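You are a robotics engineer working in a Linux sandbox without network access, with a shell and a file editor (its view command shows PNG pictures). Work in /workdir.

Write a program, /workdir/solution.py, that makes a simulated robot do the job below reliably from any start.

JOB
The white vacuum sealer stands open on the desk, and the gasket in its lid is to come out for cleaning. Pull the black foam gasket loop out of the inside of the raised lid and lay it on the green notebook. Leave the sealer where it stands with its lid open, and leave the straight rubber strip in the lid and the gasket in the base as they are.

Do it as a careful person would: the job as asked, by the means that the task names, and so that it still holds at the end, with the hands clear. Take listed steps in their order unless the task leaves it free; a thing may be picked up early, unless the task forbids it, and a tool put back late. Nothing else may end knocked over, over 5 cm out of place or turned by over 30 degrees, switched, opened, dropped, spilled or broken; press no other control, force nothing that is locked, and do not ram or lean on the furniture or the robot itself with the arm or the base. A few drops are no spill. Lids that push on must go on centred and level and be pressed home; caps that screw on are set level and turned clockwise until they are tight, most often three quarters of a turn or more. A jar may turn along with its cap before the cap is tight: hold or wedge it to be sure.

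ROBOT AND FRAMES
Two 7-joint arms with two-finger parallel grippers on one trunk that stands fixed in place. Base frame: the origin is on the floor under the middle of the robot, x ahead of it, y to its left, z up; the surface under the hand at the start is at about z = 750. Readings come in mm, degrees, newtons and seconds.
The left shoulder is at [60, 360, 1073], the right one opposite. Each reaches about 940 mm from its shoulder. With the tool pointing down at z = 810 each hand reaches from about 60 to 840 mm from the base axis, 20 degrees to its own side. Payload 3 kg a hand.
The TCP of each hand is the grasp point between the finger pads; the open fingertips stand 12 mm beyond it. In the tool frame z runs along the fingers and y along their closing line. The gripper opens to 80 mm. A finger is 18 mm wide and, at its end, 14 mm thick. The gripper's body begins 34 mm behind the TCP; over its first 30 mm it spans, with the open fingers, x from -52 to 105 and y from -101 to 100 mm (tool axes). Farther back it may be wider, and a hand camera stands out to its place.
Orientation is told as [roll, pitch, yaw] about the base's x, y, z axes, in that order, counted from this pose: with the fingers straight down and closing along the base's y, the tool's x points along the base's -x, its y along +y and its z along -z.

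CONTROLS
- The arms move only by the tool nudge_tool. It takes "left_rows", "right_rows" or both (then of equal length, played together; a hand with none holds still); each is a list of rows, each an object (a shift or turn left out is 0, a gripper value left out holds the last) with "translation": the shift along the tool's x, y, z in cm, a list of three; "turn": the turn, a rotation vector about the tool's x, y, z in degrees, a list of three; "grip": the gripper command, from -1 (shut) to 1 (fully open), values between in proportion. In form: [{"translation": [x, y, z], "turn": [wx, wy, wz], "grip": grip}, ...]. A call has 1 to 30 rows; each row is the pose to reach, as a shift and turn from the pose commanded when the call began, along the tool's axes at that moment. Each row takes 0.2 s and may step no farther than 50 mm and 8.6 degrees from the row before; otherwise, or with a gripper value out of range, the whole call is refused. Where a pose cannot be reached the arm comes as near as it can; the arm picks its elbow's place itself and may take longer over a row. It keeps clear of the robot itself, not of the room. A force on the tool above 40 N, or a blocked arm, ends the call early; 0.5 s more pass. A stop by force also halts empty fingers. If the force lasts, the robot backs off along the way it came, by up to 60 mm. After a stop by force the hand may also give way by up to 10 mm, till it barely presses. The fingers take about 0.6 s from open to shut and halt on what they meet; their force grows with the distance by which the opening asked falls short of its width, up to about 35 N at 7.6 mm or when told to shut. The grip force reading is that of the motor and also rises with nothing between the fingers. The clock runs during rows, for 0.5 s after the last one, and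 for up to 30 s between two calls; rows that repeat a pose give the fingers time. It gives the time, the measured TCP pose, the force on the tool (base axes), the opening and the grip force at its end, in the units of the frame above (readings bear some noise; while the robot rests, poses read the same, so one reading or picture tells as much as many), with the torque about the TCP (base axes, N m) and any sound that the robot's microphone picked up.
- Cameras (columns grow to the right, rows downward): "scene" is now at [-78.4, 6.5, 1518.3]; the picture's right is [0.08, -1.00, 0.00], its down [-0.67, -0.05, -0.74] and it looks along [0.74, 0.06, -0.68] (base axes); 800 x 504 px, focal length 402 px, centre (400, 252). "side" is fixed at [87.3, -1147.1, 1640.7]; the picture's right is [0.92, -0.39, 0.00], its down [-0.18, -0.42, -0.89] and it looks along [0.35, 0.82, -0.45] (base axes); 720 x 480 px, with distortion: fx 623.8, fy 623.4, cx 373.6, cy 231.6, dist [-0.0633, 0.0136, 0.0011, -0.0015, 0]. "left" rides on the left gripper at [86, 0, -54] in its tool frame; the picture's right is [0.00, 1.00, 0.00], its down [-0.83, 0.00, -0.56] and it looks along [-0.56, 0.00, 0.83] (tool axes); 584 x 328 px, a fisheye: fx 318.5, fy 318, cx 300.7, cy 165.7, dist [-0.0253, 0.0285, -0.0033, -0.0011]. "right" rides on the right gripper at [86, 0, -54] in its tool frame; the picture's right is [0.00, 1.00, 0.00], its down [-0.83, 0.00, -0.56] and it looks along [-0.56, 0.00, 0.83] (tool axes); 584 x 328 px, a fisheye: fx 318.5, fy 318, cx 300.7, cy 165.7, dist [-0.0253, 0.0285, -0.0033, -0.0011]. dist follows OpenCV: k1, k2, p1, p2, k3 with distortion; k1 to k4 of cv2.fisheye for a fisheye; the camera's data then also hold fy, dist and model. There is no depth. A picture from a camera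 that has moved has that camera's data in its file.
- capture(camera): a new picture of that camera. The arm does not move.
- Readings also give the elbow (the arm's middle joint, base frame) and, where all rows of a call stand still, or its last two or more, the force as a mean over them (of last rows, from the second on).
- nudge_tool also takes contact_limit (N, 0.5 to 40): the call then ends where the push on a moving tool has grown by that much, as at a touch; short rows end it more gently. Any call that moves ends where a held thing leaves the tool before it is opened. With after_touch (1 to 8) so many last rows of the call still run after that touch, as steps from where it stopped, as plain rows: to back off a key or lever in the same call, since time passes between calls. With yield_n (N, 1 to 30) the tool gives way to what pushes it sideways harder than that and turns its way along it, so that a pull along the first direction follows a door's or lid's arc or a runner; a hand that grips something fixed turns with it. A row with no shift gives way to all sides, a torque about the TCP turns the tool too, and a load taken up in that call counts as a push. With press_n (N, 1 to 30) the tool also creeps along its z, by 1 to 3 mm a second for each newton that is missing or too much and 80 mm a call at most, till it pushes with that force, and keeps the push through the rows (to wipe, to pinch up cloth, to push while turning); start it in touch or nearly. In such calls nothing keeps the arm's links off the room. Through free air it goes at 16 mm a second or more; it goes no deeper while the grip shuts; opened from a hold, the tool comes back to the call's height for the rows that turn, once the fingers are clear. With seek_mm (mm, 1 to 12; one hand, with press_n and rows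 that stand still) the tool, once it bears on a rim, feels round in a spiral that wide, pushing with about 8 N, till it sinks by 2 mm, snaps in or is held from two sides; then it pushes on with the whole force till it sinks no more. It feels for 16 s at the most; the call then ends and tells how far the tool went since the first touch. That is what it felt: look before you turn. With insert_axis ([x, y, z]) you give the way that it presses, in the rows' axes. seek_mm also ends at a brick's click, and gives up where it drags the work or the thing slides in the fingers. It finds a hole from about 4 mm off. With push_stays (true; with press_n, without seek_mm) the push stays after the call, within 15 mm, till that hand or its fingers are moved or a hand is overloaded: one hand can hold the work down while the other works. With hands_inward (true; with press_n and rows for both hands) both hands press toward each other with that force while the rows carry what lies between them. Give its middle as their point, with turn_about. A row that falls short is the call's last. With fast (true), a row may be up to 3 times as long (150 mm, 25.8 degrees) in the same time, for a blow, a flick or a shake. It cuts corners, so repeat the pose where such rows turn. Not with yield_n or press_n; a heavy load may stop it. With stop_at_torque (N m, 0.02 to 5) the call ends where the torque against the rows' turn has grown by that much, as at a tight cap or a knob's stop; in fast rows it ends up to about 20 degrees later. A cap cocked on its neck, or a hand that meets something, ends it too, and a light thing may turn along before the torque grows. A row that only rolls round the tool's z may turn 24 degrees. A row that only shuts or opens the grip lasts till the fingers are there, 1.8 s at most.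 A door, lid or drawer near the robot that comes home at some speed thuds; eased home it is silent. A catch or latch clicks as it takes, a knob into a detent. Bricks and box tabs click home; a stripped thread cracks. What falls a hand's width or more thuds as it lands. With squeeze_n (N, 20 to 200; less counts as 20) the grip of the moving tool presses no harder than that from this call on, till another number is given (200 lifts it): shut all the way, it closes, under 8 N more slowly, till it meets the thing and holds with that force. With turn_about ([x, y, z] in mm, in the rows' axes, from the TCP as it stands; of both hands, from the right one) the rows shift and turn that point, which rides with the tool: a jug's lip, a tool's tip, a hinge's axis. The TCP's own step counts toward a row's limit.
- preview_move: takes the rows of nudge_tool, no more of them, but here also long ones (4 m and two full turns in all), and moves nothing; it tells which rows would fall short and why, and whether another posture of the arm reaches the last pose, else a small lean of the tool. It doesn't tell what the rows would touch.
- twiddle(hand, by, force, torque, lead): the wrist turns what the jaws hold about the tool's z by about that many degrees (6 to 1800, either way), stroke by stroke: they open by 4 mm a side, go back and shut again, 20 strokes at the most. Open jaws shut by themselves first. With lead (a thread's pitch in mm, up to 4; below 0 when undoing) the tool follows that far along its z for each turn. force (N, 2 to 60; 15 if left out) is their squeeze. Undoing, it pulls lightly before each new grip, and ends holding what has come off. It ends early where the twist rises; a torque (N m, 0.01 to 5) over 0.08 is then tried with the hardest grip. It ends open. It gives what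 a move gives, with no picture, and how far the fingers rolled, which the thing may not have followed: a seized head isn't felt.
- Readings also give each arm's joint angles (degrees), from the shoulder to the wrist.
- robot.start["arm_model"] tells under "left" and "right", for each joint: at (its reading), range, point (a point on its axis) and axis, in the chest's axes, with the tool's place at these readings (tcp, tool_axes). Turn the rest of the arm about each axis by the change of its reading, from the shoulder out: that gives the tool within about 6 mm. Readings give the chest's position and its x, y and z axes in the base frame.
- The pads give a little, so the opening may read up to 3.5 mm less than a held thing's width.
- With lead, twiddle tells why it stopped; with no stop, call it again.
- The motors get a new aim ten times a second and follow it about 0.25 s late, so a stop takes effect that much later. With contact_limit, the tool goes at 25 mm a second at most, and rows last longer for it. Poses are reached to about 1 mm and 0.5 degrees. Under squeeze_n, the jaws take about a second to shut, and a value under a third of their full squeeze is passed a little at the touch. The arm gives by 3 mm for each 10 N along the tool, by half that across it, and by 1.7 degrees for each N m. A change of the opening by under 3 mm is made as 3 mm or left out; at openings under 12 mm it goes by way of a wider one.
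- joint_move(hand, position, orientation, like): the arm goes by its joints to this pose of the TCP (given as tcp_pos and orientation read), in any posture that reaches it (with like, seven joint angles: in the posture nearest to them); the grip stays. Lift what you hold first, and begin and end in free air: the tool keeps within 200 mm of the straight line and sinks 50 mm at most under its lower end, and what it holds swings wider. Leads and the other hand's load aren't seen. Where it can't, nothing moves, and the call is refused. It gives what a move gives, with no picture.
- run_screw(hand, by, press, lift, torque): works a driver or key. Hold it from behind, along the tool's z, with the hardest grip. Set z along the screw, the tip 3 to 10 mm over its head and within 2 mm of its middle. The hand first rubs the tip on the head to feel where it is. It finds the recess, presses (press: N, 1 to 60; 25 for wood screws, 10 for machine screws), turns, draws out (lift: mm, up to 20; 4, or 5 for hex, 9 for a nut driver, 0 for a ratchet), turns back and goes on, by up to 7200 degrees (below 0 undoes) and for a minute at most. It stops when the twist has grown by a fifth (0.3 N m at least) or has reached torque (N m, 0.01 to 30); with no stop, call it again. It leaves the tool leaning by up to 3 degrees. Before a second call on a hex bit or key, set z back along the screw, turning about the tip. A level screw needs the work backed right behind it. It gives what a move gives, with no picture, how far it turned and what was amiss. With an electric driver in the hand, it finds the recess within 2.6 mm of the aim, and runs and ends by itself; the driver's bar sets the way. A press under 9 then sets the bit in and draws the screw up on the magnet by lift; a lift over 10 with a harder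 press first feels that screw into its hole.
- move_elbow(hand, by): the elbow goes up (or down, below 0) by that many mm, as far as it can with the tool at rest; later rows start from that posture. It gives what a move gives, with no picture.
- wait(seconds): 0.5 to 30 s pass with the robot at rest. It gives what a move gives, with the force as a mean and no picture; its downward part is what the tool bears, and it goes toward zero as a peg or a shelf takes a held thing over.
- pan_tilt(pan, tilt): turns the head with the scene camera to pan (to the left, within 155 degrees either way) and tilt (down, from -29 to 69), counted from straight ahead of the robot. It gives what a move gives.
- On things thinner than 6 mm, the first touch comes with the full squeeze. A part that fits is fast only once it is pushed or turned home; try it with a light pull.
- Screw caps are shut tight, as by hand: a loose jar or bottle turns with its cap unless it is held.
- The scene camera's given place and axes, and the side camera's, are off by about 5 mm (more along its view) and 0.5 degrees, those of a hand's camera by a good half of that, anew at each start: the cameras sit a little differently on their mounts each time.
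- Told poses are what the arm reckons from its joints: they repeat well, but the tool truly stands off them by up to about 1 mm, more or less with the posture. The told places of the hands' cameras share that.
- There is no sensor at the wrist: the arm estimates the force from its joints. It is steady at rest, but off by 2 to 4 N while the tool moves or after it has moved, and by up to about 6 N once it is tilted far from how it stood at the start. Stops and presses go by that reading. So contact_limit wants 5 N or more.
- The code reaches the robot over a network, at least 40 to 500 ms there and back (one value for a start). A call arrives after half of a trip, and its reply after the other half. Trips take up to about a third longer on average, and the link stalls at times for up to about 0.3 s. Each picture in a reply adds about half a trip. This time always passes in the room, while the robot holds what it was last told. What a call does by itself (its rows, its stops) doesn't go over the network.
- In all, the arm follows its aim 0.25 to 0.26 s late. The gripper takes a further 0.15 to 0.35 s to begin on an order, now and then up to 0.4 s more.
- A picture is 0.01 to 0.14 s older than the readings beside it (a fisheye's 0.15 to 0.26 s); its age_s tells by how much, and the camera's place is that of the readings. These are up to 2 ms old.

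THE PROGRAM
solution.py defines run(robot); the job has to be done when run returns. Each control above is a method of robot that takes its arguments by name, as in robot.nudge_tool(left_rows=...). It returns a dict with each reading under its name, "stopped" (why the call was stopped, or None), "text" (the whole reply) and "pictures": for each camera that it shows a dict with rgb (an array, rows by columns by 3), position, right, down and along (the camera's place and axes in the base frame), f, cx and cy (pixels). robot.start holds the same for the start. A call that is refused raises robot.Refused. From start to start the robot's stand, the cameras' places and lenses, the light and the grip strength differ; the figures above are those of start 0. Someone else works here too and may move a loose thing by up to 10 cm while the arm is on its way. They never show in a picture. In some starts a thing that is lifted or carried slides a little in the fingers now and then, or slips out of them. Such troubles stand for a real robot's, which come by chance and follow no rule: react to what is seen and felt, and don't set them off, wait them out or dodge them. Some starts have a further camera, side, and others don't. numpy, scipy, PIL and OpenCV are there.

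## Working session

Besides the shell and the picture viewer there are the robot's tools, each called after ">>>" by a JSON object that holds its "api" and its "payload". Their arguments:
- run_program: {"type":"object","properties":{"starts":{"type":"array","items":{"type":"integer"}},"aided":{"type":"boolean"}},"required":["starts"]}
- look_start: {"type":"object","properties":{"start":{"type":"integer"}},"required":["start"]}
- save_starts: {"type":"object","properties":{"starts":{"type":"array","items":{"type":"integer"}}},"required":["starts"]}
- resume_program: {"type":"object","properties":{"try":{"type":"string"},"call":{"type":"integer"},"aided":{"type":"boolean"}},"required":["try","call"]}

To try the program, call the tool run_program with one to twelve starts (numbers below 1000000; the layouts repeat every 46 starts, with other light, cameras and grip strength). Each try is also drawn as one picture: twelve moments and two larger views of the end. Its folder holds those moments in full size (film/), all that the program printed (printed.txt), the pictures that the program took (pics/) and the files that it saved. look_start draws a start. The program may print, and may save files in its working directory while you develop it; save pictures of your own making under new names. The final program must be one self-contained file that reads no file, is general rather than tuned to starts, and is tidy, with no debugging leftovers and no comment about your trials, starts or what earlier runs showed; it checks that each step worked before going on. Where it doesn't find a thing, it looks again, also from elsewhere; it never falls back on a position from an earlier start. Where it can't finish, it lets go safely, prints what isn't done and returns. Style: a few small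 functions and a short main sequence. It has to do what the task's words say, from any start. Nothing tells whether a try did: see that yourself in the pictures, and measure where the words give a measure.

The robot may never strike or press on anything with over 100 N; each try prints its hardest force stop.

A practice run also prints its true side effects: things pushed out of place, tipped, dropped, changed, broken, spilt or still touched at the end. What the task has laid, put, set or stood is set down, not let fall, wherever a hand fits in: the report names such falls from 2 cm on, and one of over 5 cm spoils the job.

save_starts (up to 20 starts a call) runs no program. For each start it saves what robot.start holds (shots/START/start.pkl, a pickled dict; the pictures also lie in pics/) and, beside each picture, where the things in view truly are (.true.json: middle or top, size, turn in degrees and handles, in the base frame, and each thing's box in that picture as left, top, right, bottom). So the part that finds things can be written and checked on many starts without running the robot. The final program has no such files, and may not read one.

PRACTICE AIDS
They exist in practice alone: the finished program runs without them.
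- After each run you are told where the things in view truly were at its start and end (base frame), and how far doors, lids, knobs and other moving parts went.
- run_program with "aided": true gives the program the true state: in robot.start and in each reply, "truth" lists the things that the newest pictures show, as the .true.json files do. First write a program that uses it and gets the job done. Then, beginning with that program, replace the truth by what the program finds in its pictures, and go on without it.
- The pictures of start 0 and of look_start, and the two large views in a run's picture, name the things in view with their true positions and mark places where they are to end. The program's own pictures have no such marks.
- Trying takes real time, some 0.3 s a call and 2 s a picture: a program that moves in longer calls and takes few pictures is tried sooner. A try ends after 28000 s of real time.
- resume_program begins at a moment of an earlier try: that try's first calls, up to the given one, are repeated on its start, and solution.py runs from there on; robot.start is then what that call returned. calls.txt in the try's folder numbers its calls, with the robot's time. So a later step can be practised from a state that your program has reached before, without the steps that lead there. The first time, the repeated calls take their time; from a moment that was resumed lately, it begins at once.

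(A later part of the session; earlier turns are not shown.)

View /tmp/v/a.png

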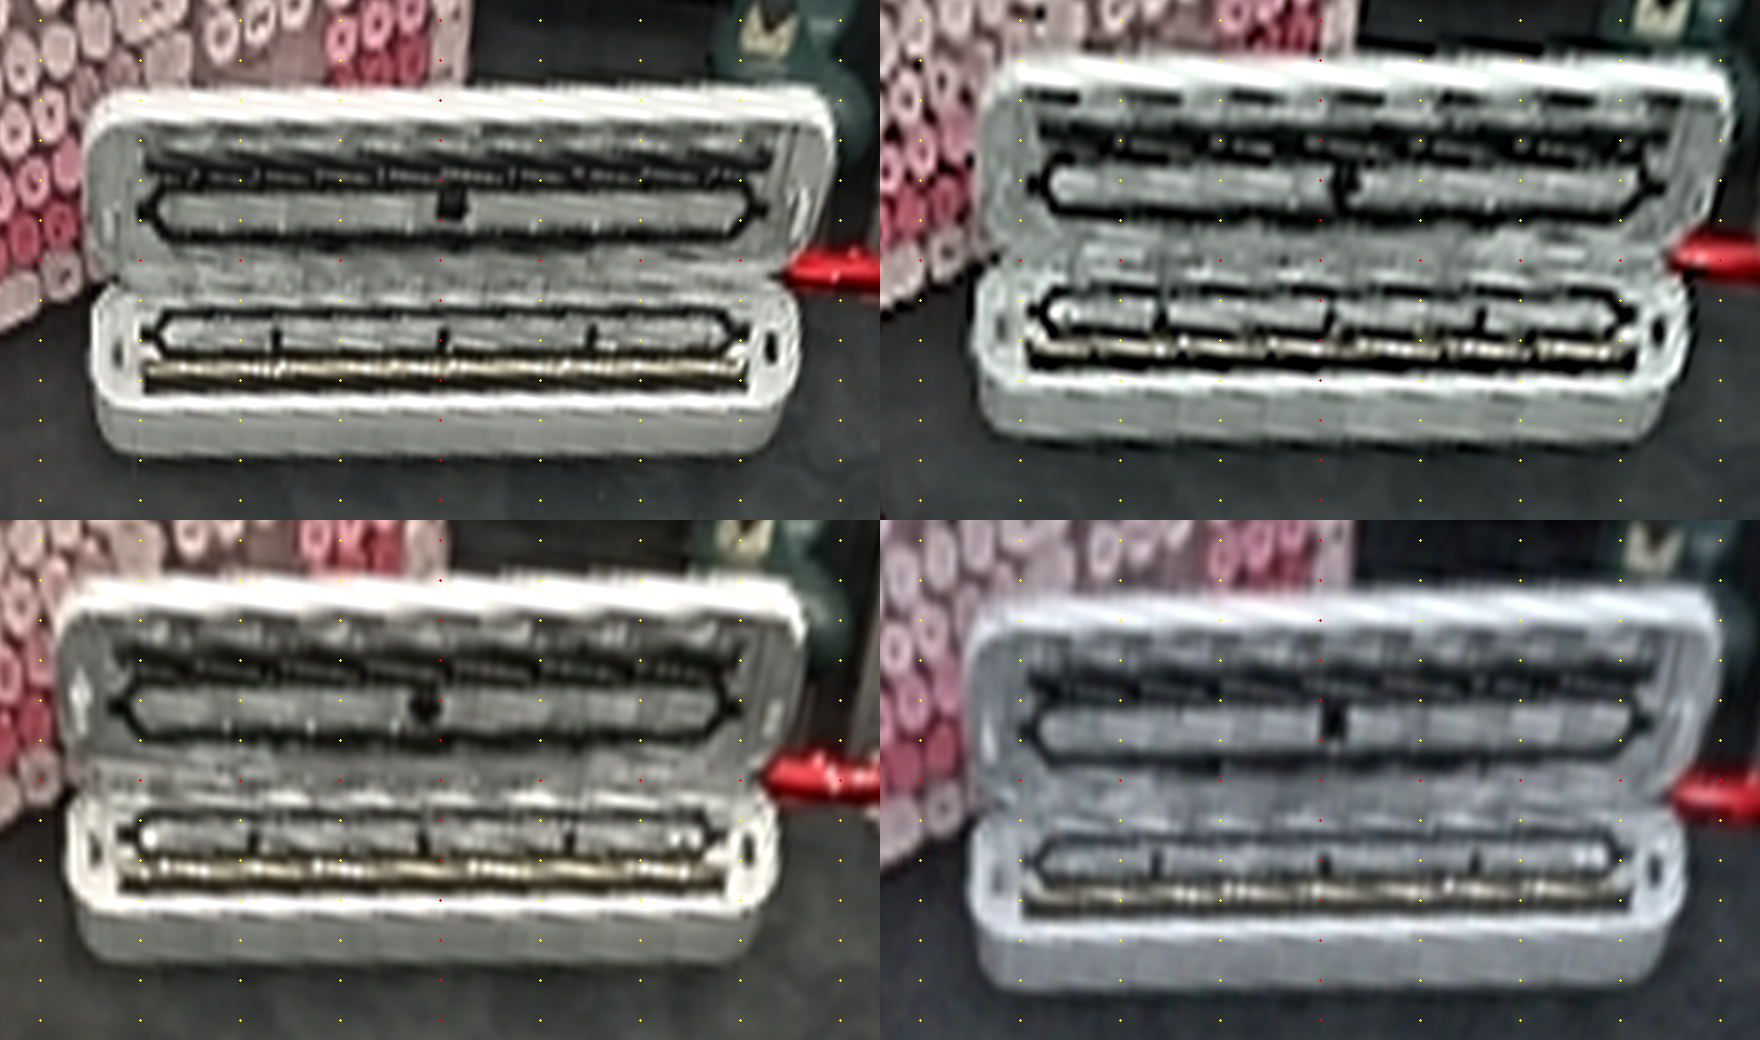

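>>> {"api": "run_program", "payload": {"starts": [4,5,6,7,8,9], "aided": true}}

```text
start 4: the program ran to its end; ended at 86 s after 62 calls; force stops 0; side effects: none; picture: runs/017_start4/film.png
truly, at the start (base frame, mm): sealer lid middle [813.0, 18.0, 815.0], turned to 93.0 degrees (shut 0.0, open 93.0); escape key middle [712.0, 387.0, 861.0], slid to -0.0 (shut 0.0, open 3.0); function one key middle [733.0, 355.0, 861.0], slid to -0.0 (shut 0.0, open 3.0); grave key middle [708.0, 384.0, 840.0], slid to -0.0 (shut 0.0, open 3.0); function two key middle [743.0, 339.0, 861.0], slid to -0.0 (shut 0.0, open 3.0); one key middle [718.0, 368.0, 840.0], slid to -0.0 (shut 0.0, open 3.0); two key middle [728.0, 352.0, 840.0], slid to -0.0 (shut 0.0, open 3.0); function three key middle [753.0, 323.0, 861.0], slid to -0.0 (shut 0.0, open 3.0); three key middle [738.0, 336.0, 840.0], slid to -0.0 (shut 0.0, open 3.0); tab key middle [707.0, 378.0, 822.0], slid to -0.0 (shut 0.0, open 3.0); q key middle [719.0, 358.0, 822.0], slid to -0.0 (shut 0.0, open 3.0); function four key middle [763.0, 307.0, 861.0], slid to -0.0 (shut 0.0, open 3.0); four key middle [749.0, 320.0, 840.0], slid to -0.0 (shut 0.0, open 3.0); w key middle [730.0, 342.0, 822.0], slid to -0.0 (shut 0.0, open 3.0); pink mouse left button middle [620.0, 389.0, 774.0], slid to -0.0 (shut 0.0, open 1.0); notebook middle [540.0, -120.0, 756.0], turned -90.0 degrees
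truly, at the end (base frame, mm): sealer lid middle [817.0, 18.0, 813.0], turned to 100.0 degrees (shut 0.0, open 93.0); new sealing strip length middle [550.0, -474.0, 753.0], turned to -0.0 degrees (shut 0.0, open 50.0); new sealing strip length middle [550.0, -516.0, 753.0], turned to -0.0 degrees (shut 0.0, open 50.0); pink mouse left button middle [620.0, 389.0, 774.0], slid to -0.0 (shut 0.0, open 1.0); escape key middle [712.0, 387.0, 861.0], slid to -0.0 (shut 0.0, open 3.0); grave key middle [708.0, 384.0, 840.0], slid to -0.0 (shut 0.0, open 3.0); new sealing strip length middle [550.0, -558.0, 753.0], turned to 0.0 degrees (shut 0.0, open 50.0); pink mouse middle [629.0, 355.0, 769.0], turned -8.0 degrees; pink mouse right button middle [648.0, 385.0, 774.0], slid to -0.0 (shut 0.0, open 1.0); one key middle [718.0, 368.0, 840.0], slid to -0.0 (shut 0.0, open 3.0); function one key middle [733.0, 355.0, 861.0], slid to -0.0 (shut 0.0, open 3.0); tab key middle [707.0, 378.0, 822.0], slid to -0.0 (shut 0.0, open 3.0); steel screw dish middle [612.0, -515.0, 760.0], turned -90.0 degrees; round mouse mat middle [618.0, 317.0, 751.0], turned -90.0 degrees; two key middle [728.0, 352.0, 840.0], slid to -0.0 (shut 0.0, open 3.0); function two key middle [743.0, 339.0, 861.0], slid to -0.0 (shut 0.0, open 3.0)
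truly, parts that move: sealer lid turns from 0 (shut) to 93 (open) degrees: 93 at the start, 93 to 100 on the way, 100 at the end; escape key slides from 0 (shut) to 3 (open) mm: -0 at the start, -0 to -0 on the way, -0 at the end; function one key slides from 0 (shut) to 3 (open) mm: -0 at the start, -0 to -0 on the way, -0 at the end; grave key slides from 0 (shut) to 3 (open) mm: -0 at the start, -0 to -0 on the way, -0 at the end; function two key slides from 0 (shut) to 3 (open) mm: -0 at the start, -0 to -0 on the way, -0 at the end; one key slides from 0 (shut) to 3 (open) mm: -0 at the start, -0 to -0 on the way, -0 at the end; two key slides from 0 (shut) to 3 (open) mm: -0 at the start, -0 to -0 on the way, -0 at the end; function three key slides from 0 (shut) to 3 (open) mm: -0 at the start, -0 to -0 on the way, -0 at the end

start 5: the program ran to its end; ended at 90 s after 62 calls; force stops 0; side effects: none; picture: runs/017_start5/film.png
truly, at the start (base frame, mm): sealer lid middle [763.0, 18.0, 815.0], turned to 93.0 degrees (shut 0.0, open 93.0); notebook middle [490.0, -120.0, 756.0], turned -90.0 degrees; function four key middle [713.0, 307.0, 861.0], slid to -0.0 (shut 0.0, open 3.0); function three key middle [703.0, 323.0, 861.0], slid to -0.0 (shut 0.0, open 3.0); function five key middle [728.0, 283.0, 861.0], slid to -0.0 (shut 0.0, open 3.0); function two key middle [693.0, 339.0, 861.0], slid to -0.0 (shut 0.0, open 3.0); function six key middle [738.0, 267.0, 861.0], slid to -0.0 (shut 0.0, open 3.0); function one key middle [683.0, 355.0, 861.0], slid to -0.0 (shut 0.0, open 3.0); function seven key middle [749.0, 250.0, 861.0], slid to -0.0 (shut 0.0, open 3.0); stained hand towel middle [820.0, 247.0, 1013.0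], its own corners [[699.0, 387.0, 898.0], [892.0, 80.0, 894.0], [923.0, 100.0, 846.0], [736.0, 404.0, 842.0]], 10% lying open; five key middle [709.0, 304.0, 840.0], slid to -0.0 (shut 0.0, open 3.0); six key middle [719.0, 288.0, 840.0], slid to -0.0 (shut 0.0, open 3.0); four key middle [699.0, 320.0, 840.0], slid to -0.0 (shut 0.0, open 3.0); function eight key middle [759.0, 234.0, 861.0], slid to -0.0 (shut 0.0, open 3.0); rubber sealing strip length middle [737.0, 141.0, 829.0], turned to -0.0 degrees (shut 0.0, open 50.0); seven key middle [729.0, 272.0, 840.0], slid to -0.0 (shut 0.0, open 3.0)
truly, at the end (base frame, mm): sealer lid middle [767.0, 18.0, 813.0], turned to 100.0 degrees (shut 0.0, open 93.0); escape key middle [662.0, 387.0, 861.0], slid to -0.0 (shut 0.0, open 3.0); grave key middle [658.0, 384.0, 840.0], slid to -0.0 (shut 0.0, open 3.0); pink mouse left button middle [570.0, 389.0, 774.0], slid to -0.0 (shut 0.0, open 1.0); new sealing strip length middle [500.0, -474.0, 753.0], turned to -0.0 degrees (shut 0.0, open 50.0); function one key middle [683.0, 355.0, 861.0], slid to -0.0 (shut 0.0, open 3.0); one key middle [668.0, 368.0, 840.0], slid to -0.0 (shut 0.0, open 3.0); tab key middle [657.0, 378.0, 822.0], slid to -0.0 (shut 0.0, open 3.0); pink mouse right button middle [598.0, 385.0, 774.0], slid to -0.0 (shut 0.0, open 1.0); two key middle [678.0, 352.0, 840.0], slid to -0.0 (shut 0.0, open 3.0); function two key middle [693.0, 339.0, 861.0], slid to -0.0 (shut 0.0, open 3.0); pink mouse middle [579.0, 355.0, 769.0], turned -8.0 degrees; new sealing strip length middle [500.0, -516.0, 753.0], turned to -0.0 degrees (shut 0.0, open 50.0); q key middle [669.0, 358.0, 822.0], slid to -0.0 (shut 0.0, open 3.0); caps lock key middle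 [654.0, 374.0, 803.0], slid to -0.0 (shut 0.0, open 3.0); three key middle [688.0, 336.0, 840.0], slid to -0.0 (shut 0.0, open 3.0)
truly, parts that move: sealer lid turns from 0 (shut) to 93 (open) degrees: 93 at the start, 93 to 100 on the way, 100 at the end; function four key slides from 0 (shut) to 3 (open) mm: -0 at the start, -0 to -0 on the way, -0 at the end; function three key slides from 0 (shut) to 3 (open) mm: -0 at the start, -0 to -0 on the way, -0 at the end; function five key slides from 0 (shut) to 3 (open) mm: -0 at the start, -0 to -0 on the way, -0 at the end; function two key slides from 0 (shut) to 3 (open) mm: -0 at the start, -0 to -0 on the way, -0 at the end; function six key slides from 0 (shut) to 3 (open) mm: -0 at the start, -0 to -0 on the way, -0 at the end; function one key slides from 0 (shut) to 3 (open) mm: -0 at the start, -0 to -0 on the way, -0 at the end; function seven key slides from 0 (shut) to 3 (open) mm: -0 at the start, -0 to -0 on the way, -0 at the end

start 6: the program ran to its end; ended at 75 s after 62 calls; force stops 0; side effects: none; picture: runs/017_start6/film.png
truly, at the start (base frame, mm): sealer lid middle [813.0, -32.0, 815.0], turned to 93.0 degrees (shut 0.0, open 93.0); function two key middle [743.0, 289.0, 861.0], slid to -0.0 (shut 0.0, open 3.0); function three key middle [753.0, 273.0, 861.0], slid to -0.0 (shut 0.0, open 3.0); function one key middle [732.0, 305.0, 861.0], slid to -0.0 (shut 0.0, open 3.0); function four key middle [763.0, 257.0, 861.0], slid to -0.0 (shut 0.0, open 3.0); pink mouse rear side button middle [599.0, 304.0, 772.0], slid to -0.0 (shut 0.0, open 1.0); three key middle [738.0, 286.0, 840.0], slid to -0.0 (shut 0.0, open 3.0); four key middle [749.0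, 270.0, 840.0], slid to -0.0 (shut 0.0, open 3.0); function five key middle [778.0, 233.0, 861.0], slid to -0.0 (shut 0.0, open 3.0); two key middle [728.0, 302.0, 840.0], slid to -0.0 (shut 0.0, open 3.0); five key middle [759.0, 254.0, 840.0], slid to -0.0 (shut 0.0, open 3.0); escape key middle [712.0, 337.0, 861.0], slid to -0.0 (shut 0.0, open 3.0); round mouse mat middle [618.0, 267.0, 751.0], turned -90.0 degrees; one key middle [718.0, 318.0, 840.0], slid to -0.0 (shut 0.0, open 3.0); pink mouse top button middle [631.0, 317.0, 783.0], slid to -0.0 (shut 0.0, open 1.0); six key middle [769.0, 238.0, 840.0], slid to -0.0 (shut 0.0, open 3.0)
truly, at the end (base frame, mm): sealer lid middle [817.0, -32.0, 813.0], turned to 100.0 degrees (shut 0.0, open 93.0); new sealing strip length middle [550.0, -524.0, 753.0], turned to -0.0 degrees (shut 0.0, open 50.0); new sealing strip length middle [550.0, -566.0, 753.0], turned to -0.0 degrees (shut 0.0, open 50.0); pink mouse left button middle [620.0, 339.0, 774.0], slid to -0.0 (shut 0.0, open 1.0); escape key middle [712.0, 337.0, 861.0], slid to -0.0 (shut 0.0, open 3.0); new sealing strip length middle [550.0, -608.0, 753.0], turned to 0.0 degrees (shut 0.0, open 50.0); grave key middle [708.0, 334.0, 840.0], slid to -0.0 (shut 0.0, open 3.0); pink mouse right button middle [648.0, 335.0, 774.0], slid to -0.0 (shut 0.0, open 1.0); steel screw dish middle [612.0, -565.0, 760.0], turned -90.0 degrees; pink mouse middle [629.0, 305.0, 769.0], turned -8.0 degrees; one key middle [718.0, 318.0, 840.0], slid to -0.0 (shut 0.0, open 3.0); tab key middle [707.0, 328.0, 822.0], slid to -0.0 (shut 0.0, open 3.0); function one key middle [732.0, 305.0, 861.0], slid to -0.0 (shut 0.0, open 3.0); new sealing strip middle [550.0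, -650.0, 754.0], turned -90.0 degrees; caps lock key middle [704.0, 324.0, 803.0], slid to -0.0 (shut 0.0, open 3.0); two key middle [728.0, 302.0, 840.0], slid to -0.0 (shut 0.0, open 3.0)
truly, parts that move: sealer lid turns from 0 (shut) to 93 (open) degrees: 93 at the start, 93 to 100 on the way, 100 at the end; function two key slides from 0 (shut) to 3 (open) mm: -0 at the start, -0 to -0 on the way, -0 at the end; function three key slides from 0 (shut) to 3 (open) mm: -0 at the start, -0 to -0 on the way, -0 at the end; function one key slides from 0 (shut) to 3 (open) mm: -0 at the start, -0 to -0 on the way, -0 at the end; function four key slides from 0 (shut) to 3 (open) mm: -0 at the start, -0 to -0 on the way, -0 at the end; pink mouse rear side button slides from 0 (shut) to 1 (open) mm: -0 at the start, -0 to -0 on the way, -0 at the end; three key slides from 0 (shut) to 3 (open) mm: -0 at the start, -0 to -0 on the way, -0 at the end; four key slides from 0 (shut) to 3 (open) mm: -0 at the start, -0 to -0 on the way, -0 at the end

start 7: the program ran to its end; ended at 93 s after 62 calls; force stops 0; side effects: none; picture: runs/017_start7/film.png
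truly, at the start (base frame, mm): sealer lid middle [813.0, 68.0, 815.0], turned to 93.0 degrees (shut 0.0, open 93.0); notebook middle [540.0, -70.0, 756.0], turned -90.0 degrees; function one key middle [733.0, 405.0, 861.0], slid to -0.0 (shut 0.0, open 3.0); escape key middle [712.0, 437.0, 861.0], slid to -0.0 (shut 0.0, open 3.0); function two key middle [743.0, 389.0, 861.0], slid to -0.0 (shut 0.0, open 3.0); function three key middle [753.0, 373.0, 861.0], slid to -0.0 (shut 0.0, open 3.0); function four key middle [763.0, 357.0, 861.0], slid to -0.0 (shut 0.0, open 3.0); one key middle [718.0, 418.0, 840.0], slid to -0.0 (shut 0.0, open 3.0); two key middle [728.0, 402.0, 840.0], slid to -0.0 (shut 0.0, open 3.0); grave key middle [708.0, 434.0, 840.0], slid to -0.0 (shut 0.0, open 3.0); three key middle [738.0, 386.0, 840.0], slid to -0.0 (shut 0.0, open 3.0); function five key middle [778.0, 333.0, 861.0], slid to -0.0 (shut 0.0, open 3.0); four key middle [749.0, 370.0, 840.0], slid to -0.0 (shut 0.0, open 3.0); five key middle [759.0, 354.0, 840.0], slid to -0.0 (shut 0.0, open 3.0); function six key middle [788.0, 317.0, 861.0], slid to -0.0 (shut 0.0, open 3.0); q key middle [719.0, 408.0, 822.0], slid to -0.0 (shut 0.0, open 3.0)
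truly, at the end (base frame, mm): sealer lid middle [817.0, 68.0, 813.0], turned to 100.0 degrees (shut 0.0, open 93.0); new sealing strip length middle [550.0, -424.0, 753.0], turned to -0.0 degrees (shut 0.0, open 50.0); new sealing strip length middle [550.0, -466.0, 753.0], turned to -0.0 degrees (shut 0.0, open 50.0); pink mouse left button middle [620.0, 439.0, 774.0], slid to -0.0 (shut 0.0, open 1.0); escape key middle [712.0, 437.0, 861.0], slid to -0.0 (shut 0.0, open 3.0); grave key middle [708.0, 434.0, 840.0], slid to -0.0 (shut 0.0, open 3.0); pink mouse middle [629.0, 405.0, 769.0], turned -8.0 degrees; new sealing strip length middle [550.0, -508.0, 753.0], turned to 0.0 degrees (shut 0.0, open 50.0); pink mouse right button middle [648.0, 435.0, 774.0], slid to -0.0 (shut 0.0, open 1.0); function one key middle [733.0, 405.0, 861.0], slid to -0.0 (shut 0.0, open 3.0); one key middle [718.0, 418.0, 840.0], slid to -0.0 (shut 0.0, open 3.0); round mouse mat middle [618.0, 367.0, 751.0], turned -90.0 degrees; tab key middle [707.0, 428.0, 822.0], slid to -0.0 (shut 0.0, open 3.0); steel screw dish middle [612.0, -465.0, 760.0], turned -90.0 degrees; two key middle [728.0, 402.0, 840.0], slid to -0.0 (shut 0.0, open 3.0); function two key middle [743.0, 389.0, 861.0], slid to -0.0 (shut 0.0, open 3.0)
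truly, parts that move: sealer lid turns from 0 (shut) to 93 (open) degrees: 93 at the start, 93 to 100 on the way, 100 at the end; function one key slides from 0 (shut) to 3 (open) mm: -0 at the start, -0 to -0 on the way, -0 at the end; escape key slides from 0 (shut) to 3 (open) mm: -0 at the start, -0 to -0 on the way, -0 at the end; function two key slides from 0 (shut) to 3 (open) mm: -0 at the start, -0 to -0 on the way, -0 at the end; function three key slides from 0 (shut) to 3 (open) mm: -0 at the start, -0 to -0 on the way, -0 at the end; function four key slides from 0 (shut) to 3 (open) mm: -0 at the start, -0 to -0 on the way, -0 at the end; one key slides from 0 (shut) to 3 (open) mm: -0 at the start, -0 to -0 on the way, -0 at the end; two key slides from 0 (shut) to 3 (open) mm: -0 at the start, -0 to -0 on the way, -0 at the end

start 8: the program ran to its end; ended at 77 s after 62 calls; force stops 0; side effects: none; picture: runs/017_start8/film.png
truly, at the start (base frame, mm): sealer lid middle [863.0, 18.0, 815.0], turned to 93.0 degrees (shut 0.0, open 93.0); notebook middle [590.0, -120.0, 756.0], turned -90.0 degrees; rubber sealing strip length middle [871.0, -108.0, 829.0], turned to -0.0 degrees (shut 0.0, open 50.0); round mouse mat middle [668.0, 317.0, 751.0], turned -90.0 degrees; rubber sealing strip length middle [865.0, -67.0, 829.0], turned to 0.0 degrees (shut 0.0, open 50.0); pink mouse middle [679.0, 355.0, 769.0], turned -8.0 degrees; pink mouse left button middle [670.0, 389.0, 774.0], slid to -0.0 (shut 0.0, open 1.0); rubber sealing strip length middle [860.0, -25.0, 829.0], turned to 0.2 degrees (shut 0.0, open 50.0); escape key middle [762.0, 387.0, 861.0], slid to -0.0 (shut 0.0, open 3.0); pink mouse right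 button middle [698.0, 385.0, 774.0], slid to -0.0 (shut 0.0, open 1.0); grave key middle [758.0, 384.0, 840.0], slid to -0.0 (shut 0.0, open 3.0); function one key middle [783.0, 355.0, 861.0], slid to -0.0 (shut 0.0, open 3.0); one key middle [768.0, 368.0, 840.0], slid to -0.0 (shut 0.0, open 3.0); rubber sealing strip middle [854.0, 16.0, 829.0], turned -82.0 degrees; scrap of tape middle [687.0, 68.0, 751.0], turned -70.0 degrees; tab key middle [757.0, 378.0, 822.0], slid to -0.0 (shut 0.0, open 3.0)
truly, at the end (base frame, mm): sealer lid middle [867.0, 18.0, 813.0], turned to 100.0 degrees (shut 0.0, open 93.0); new sealing strip length middle [600.0, -474.0, 753.0], turned to -0.0 degrees (shut 0.0, open 50.0); new sealing strip length middle [600.0, -516.0, 753.0], turned to -0.0 degrees (shut 0.0, open 50.0); new sealing strip length middle [600.0, -558.0, 753.0], turned to 0.0 degrees (shut 0.0, open 50.0); steel screw dish middle [662.0, -515.0, 760.0], turned -90.0 degrees; pink mouse left button middle [670.0, 389.0, 774.0], slid to -0.0 (shut 0.0, open 1.0); new sealing strip middle [600.0, -600.0, 754.0], turned -90.0 degrees; escape key middle [762.0, 387.0, 861.0], slid to -0.0 (shut 0.0, open 3.0); pink mouse middle [679.0, 355.0, 769.0], turned -8.0 degrees; pink mouse right button middle [698.0, 385.0, 774.0], slid to -0.0 (shut 0.0, open 1.0); grave key middle [758.0, 384.0, 840.0], slid to -0.0 (shut 0.0, open 3.0); round mouse mat middle [668.0, 317.0, 751.0], turned -90.0 degrees; upper foam gasket middle [587.0, -114.0, 766.0], turned -150.0 degrees; one key middle [768.0, 368.0, 840.0], slid to -0.0 (shut 0.0, open 3.0); tab key middle [757.0, 378.0, 822.0], slid to -0.0 (shut 0.0, open 3.0); notebook middle [590.0, -120.0, 756.0], turned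 -90.0 degrees
truly, parts that move: sealer lid turns from 0 (shut) to 93 (open) degrees: 93 at the start, 93 to 100 on the way, 100 at the end; rubber sealing strip length turns from 0 (shut) to 50 (open) degrees: -0 at the start, -0 to -0 on the way, -0 at the end; rubber sealing strip length turns from 0 (shut) to 50 (open) degrees: 0 at the start, 0 to 0 on the way, -0 at the end; pink mouse left button slides from 0 (shut) to 1 (open) mm: -0 at the start, -0 to -0 on the way, -0 at the end; rubber sealing strip length turns from 0 (shut) to 50 (open) degrees: 0.2 at the start, 0.2 to 0.2 on the way, 0.2 at the end; escape key slides from 0 (shut) to 3 (open) mm: -0 at the start, -0 to -0 on the way, -0 at the end; pink mouse right button slides from 0 (shut) to 1 (open) mm: -0 at the start, -0 to -0 on the way, -0 at the end; grave key slides from 0 (shut) to 3 (open) mm: -0 at the start, -0 to -0 on the way, -0 at the end

start 9: the program ran to its end; ended at 85 s after 62 calls; force stops 0; side effects: none; picture: runs/017_start9/film.png
truly, at the start (base frame, mm): sealer lid middle [813.0, 18.0, 815.0], turned to 93.0 degrees (shut 0.0, open 93.0); escape key middle [712.0, 387.0, 861.0], slid to -0.0 (shut 0.0, open 3.0); function one key middle [733.0, 355.0, 861.0], slid to -0.0 (shut 0.0, open 3.0); function two key middle [743.0, 339.0, 861.0], slid to -0.0 (shut 0.0, open 3.0); function three key middle [753.0, 323.0, 861.0], slid to -0.0 (shut 0.0, open 3.0); one key middle [718.0, 368.0, 840.0], slid to -0.0 (shut 0.0, open 3.0); grave key middle [708.0, 384.0, 840.0], slid to -0.0 (shut 0.0, open 3.0); two key middle [728.0, 352.0, 840.0], slid to -0.0 (shut 0.0, open 3.0); function four key middle [763.0, 307.0, 861.0], slid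 to -0.0 (shut 0.0, open 3.0); three key middle [738.0, 336.0, 840.0], slid to -0.0 (shut 0.0, open 3.0); four key middle [749.0, 320.0, 840.0], slid to -0.0 (shut 0.0, open 3.0); tab key middle [707.0, 378.0, 822.0], slid to -0.0 (shut 0.0, open 3.0); q key middle [719.0, 358.0, 822.0], slid to -0.0 (shut 0.0, open 3.0); function five key middle [778.0, 283.0, 861.0], slid to -0.0 (shut 0.0, open 3.0); five key middle [759.0, 304.0, 840.0], slid to -0.0 (shut 0.0, open 3.0); w key middle [730.0, 342.0, 822.0], slid to -0.0 (shut 0.0, open 3.0)
truly, at the end (base frame, mm): sealer lid middle [817.0, 18.0, 813.0], turned to 100.0 degrees (shut 0.0, open 93.0); new sealing strip length middle [550.0, -474.0, 753.0], turned to -0.0 degrees (shut 0.0, open 50.0); new sealing strip length middle [550.0, -516.0, 753.0], turned to -0.0 degrees (shut 0.0, open 50.0); pink mouse left button middle [620.0, 389.0, 774.0], slid to -0.0 (shut 0.0, open 1.0); escape key middle [712.0, 387.0, 861.0], slid to -0.0 (shut 0.0, open 3.0); grave key middle [708.0, 384.0, 840.0], slid to -0.0 (shut 0.0, open 3.0); new sealing strip length middle [550.0, -558.0, 753.0], turned to 0.0 degrees (shut 0.0, open 50.0); pink mouse middle [629.0, 355.0, 769.0], turned -8.0 degrees; pink mouse right button middle [648.0, 385.0, 774.0], slid to -0.0 (shut 0.0, open 1.0); one key middle [718.0, 368.0, 840.0], slid to -0.0 (shut 0.0, open 3.0); function one key middle [733.0, 355.0, 861.0], slid to -0.0 (shut 0.0, open 3.0); steel screw dish middle [612.0, -515.0, 760.0], turned -90.0 degrees; tab key middle [707.0, 378.0, 822.0], slid to -0.0 (shut 0.0, open 3.0); round mouse mat middle [618.0, 317.0, 751.0], turned -90.0 degrees; two key middle [728.0, 352.0, 840.0], slid to -0.0 (shut 0.0, open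 3.0); function two key middle [743.0, 339.0, 861.0], slid to -0.0 (shut 0.0, open 3.0)
truly, parts that move: sealer lid turns from 0 (shut) to 93 (open) degrees: 93 at the start, 93 to 100 on the way, 100 at the end; escape key slides from 0 (shut) to 3 (open) mm: -0 at the start, -0 to -0 on the way, -0 at the end; function one key slides from 0 (shut) to 3 (open) mm: -0 at the start, -0 to -0 on the way, -0 at the end; function two key slides from 0 (shut) to 3 (open) mm: -0 at the start, -0 to -0 on the way, -0 at the end; function three key slides from 0 (shut) to 3 (open) mm: -0 at the start, -0 to -0 on the way, -0 at the end; one key slides from 0 (shut) to 3 (open) mm: -0 at the start, -0 to -0 on the way, -0 at the end; grave key slides from 0 (shut) to 3 (open) mm: -0 at the start, -0 to -0 on the way, -0 at the end; two key slides from 0 (shut) to 3 (open) mm: -0 at the start, -0 to -0 on the way, -0 at the end
```

```bash
cd /workdir && for s in 4 5 6 7 8 9; do f=runs/017_start$s/log.txt; echo == $s; grep -e '>> in' -e '>> shut' -e '>> -15' -e heel -e 'stopped' $f | cut -c1-130;  grep -A1 -e 'LOOK R[5-9]' -e 'LOOK R10' $f | grep -o "('upper fo[^)]*)" | tr '\n' ' '; echo; grep -o "('notebook[^)]*)" $f | uniq;  grep -o "('vacuum[^)]*)" $f | uniq | tr '\n' ' '; echo; done
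```

```text
== 4
heel [-53.2   9.5  -2. ] [-4.3  4.6 19.7] 58.2
  >> in [   4.7 -142.9   18.8] [-3.6 -0.7 -0.6] 10.0
  >> shut [   4.5 -143.    19.5] [-4.6 -0.6 -0.9] 2.2
  >> -15 [ -14.9 -142.9   18.4] [-0.5  1.  -0.3] 2.0
('upper fo', [788.0, 15.0, 803.0], -82.0, 80) ('upper fo', [706.0, 4.0, 825.0], -87.0, 89) ('upper fo', [537.0, -115.0, 781.0], -151.0, 10) ('upper fo', [538.0, -114.0, 771.0], -150.0, 6) ('upper fo', [538.0, -115.0, 766.0], -150.0, 0) ('upper fo', [538.0, -115.0, 766.0], -150.0, 0) 
('notebook', [540.0, -120.0, 756.0], -90.0, 0)
('vacuum s', [770.0, 12.0, 768.0], -82.0, 0) ('vacuum s', [769.0, 12.0, 768.0], -82.0, 1) ('vacuum s', [769.0, 12.0, 768.0], -82.0, 0) ('vacuum s', [770.0, 12.0, 768.0], -82.0, 1) ('vacuum s', [770.0, 12.0, 768.0], -82.0, 0) 
== 5
heel [-53.    9.1  -1.3] [-3.7  2.4 20.9] 58.7
  >> in [   4.5 -142.7   19.3] [-1.2 -0.3  2.4] 7.9
  >> shut [   4.5 -143.1   19.3] [-3.4 -1.5  3.5] 2.2
  >> -15 [ -15.1 -142.3   18.8] [-1.   0.7  2.2] 2.0
('upper fo', [740.0, 15.0, 803.0], -83.0, 81) ('upper fo', [650.0, 3.0, 825.0], -84.0, 81) ('upper fo', [487.0, -116.0, 792.0], -151.0, 2) ('upper fo', [488.0, -115.0, 766.0], -151.0, 2) ('upper fo', [488.0, -115.0, 766.0], -151.0, 0) ('upper fo', [488.0, -115.0, 766.0], -151.0, 0) 
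('notebook', [490.0, -120.0, 756.0], -90.0, 0)
('vacuum s', [720.0, 12.0, 768.0], -82.0, 0) ('vacuum s', [719.0, 12.0, 768.0], -82.0, 1) ('vacuum s', [720.0, 12.0, 768.0], -82.0, 0) 
== 6
heel [-52.7   9.7  -2.1] [-4.7  3.6 19.8] 58.2
  >> in [   5.4 -142.8   18.9] [-1.2  1.   2.3] 9.9
  >> shut [   4.9 -142.9   19.6] [-2.6  1.6  3.1] 2.4
  >> -15 [ -15.  -142.5   18.9] [0.3 0.8 0.2] 2.1
('upper fo', [788.0, -36.0, 803.0], -83.0, 80) ('upper fo', [695.0, -48.0, 826.0], -82.0, 80) ('upper fo', [538.0, -165.0, 795.0], -151.0, 1) ('upper fo', [538.0, -165.0, 767.0], -151.0, 1) ('upper fo', [538.0, -164.0, 766.0], -150.0, 0) ('upper fo', [538.0, -164.0, 766.0], -150.0, 0) 
('notebook', [540.0, -170.0, 756.0], -90.0, 0)
('vacuum s', [770.0, -38.0, 768.0], -82.0, 0) ('vacuum s', [769.0, -38.0, 768.0], -82.0, 1) ('vacuum s', [769.0, -38.0, 768.0], -82.0, 0) ('vacuum s', [769.0, -38.0, 768.0], -82.0, 1) ('vacuum s', [770.0, -38.0, 768.0], -82.0, 0) 
== 7
heel [-53.4  10.1  -2.1] [-6.   4.7 19.6] 58.0
  >> in [   4.9 -143.    19.1] [-3.9 -1.4  2.8] 8.4
  >> shut [   4.6 -144.2   19.6] [-4.2 -4.   2.8] 2.2
  >> -15 [ -14.9 -143.2   18.6] [-1.9 -1.9  2.6] 2.0
('upper fo', [787.0, 65.0, 803.0], -82.0, 80) ('upper fo', [696.0, 53.0, 824.0], -83.0, 80) ('upper fo', [537.0, -65.0, 788.0], -151.0, 5) ('upper fo', [537.0, -64.0, 768.0], -151.0, 5) ('upper fo', [536.0, -64.0, 766.0], -150.0, 0) ('upper fo', [536.0, -64.0, 766.0], -150.0, 0) 
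('notebook', [540.0, -70.0, 756.0], -90.0, 0)
('vacuum s', [770.0, 62.0, 768.0], -82.0, 0) ('vacuum s', [769.0, 62.0, 768.0], -82.0, 1) ('vacuum s', [770.0, 62.0, 768.0], -82.0, 0) 
== 8
heel [-53.2  10.   -1.7] [-4.2  2.6 19.5] 58.6
  >> in [   4.3 -142.8   19. ] [-5.5 -2.5 -1.1] 8.1
  >> shut [   4.3 -143.4   19.7] [-7.5 -3.6 -0.5] 1.9
  >> -15 [ -15.  -142.6   18.9] [-4.1 -3.3 -1.1] 1.9
('upper fo', [838.0, 15.0, 804.0], -82.0, 80) ('upper fo', [745.0, 2.0, 825.0], -82.0, 80) ('upper fo', [588.0, -113.0, 795.0], -150.0, 0) ('upper fo', [587.0, -114.0, 766.0], -150.0, 0) ('upper fo', [587.0, -114.0, 766.0], -150.0, 0) ('upper fo', [587.0, -114.0, 766.0], -150.0, 0) 
('notebook', [590.0, -120.0, 756.0], -90.0, 0)
('vacuum s', [820.0, 12.0, 768.0], -82.0, 0) ('vacuum s', [819.0, 12.0, 768.0], -82.0, 1) ('vacuum s', [820.0, 12.0, 768.0], -82.0, 0) 
== 9
heel [-53.   10.1  -2.2] [-1.8  6.  19.1] 58.6
  >> in [   4.8 -142.9   19.4] [-4.2  0.5 -1.3] 8.3
  >> shut [   4.3 -143.6   19.8] [-5.6  0.   0.2] 1.9
  >> -15 [ -14.8 -143.    18.9] [ 0.5 -1.  -3.6] 1.9
('upper fo', [786.0, 15.0, 804.0], -82.0, 80) ('upper fo', [694.0, 4.0, 825.0], -82.0, 80) ('upper fo', [537.0, -114.0, 794.0], -150.0, 1) ('upper fo', [537.0, -114.0, 767.0], -151.0, 1) ('upper fo', [537.0, -114.0, 766.0], -151.0, 0) ('upper fo', [537.0, -114.0, 766.0], -151.0, 0) 
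('notebook', [540.0, -120.0, 756.0], -90.0, 0)
('vacuum s', [770.0, 12.0, 768.0], -82.0, 0) ('vacuum s', [769.0, 12.0, 768.0], -82.0, 1) ('vacuum s', [770.0, 12.0, 768.0], -82.0, 0) 
```

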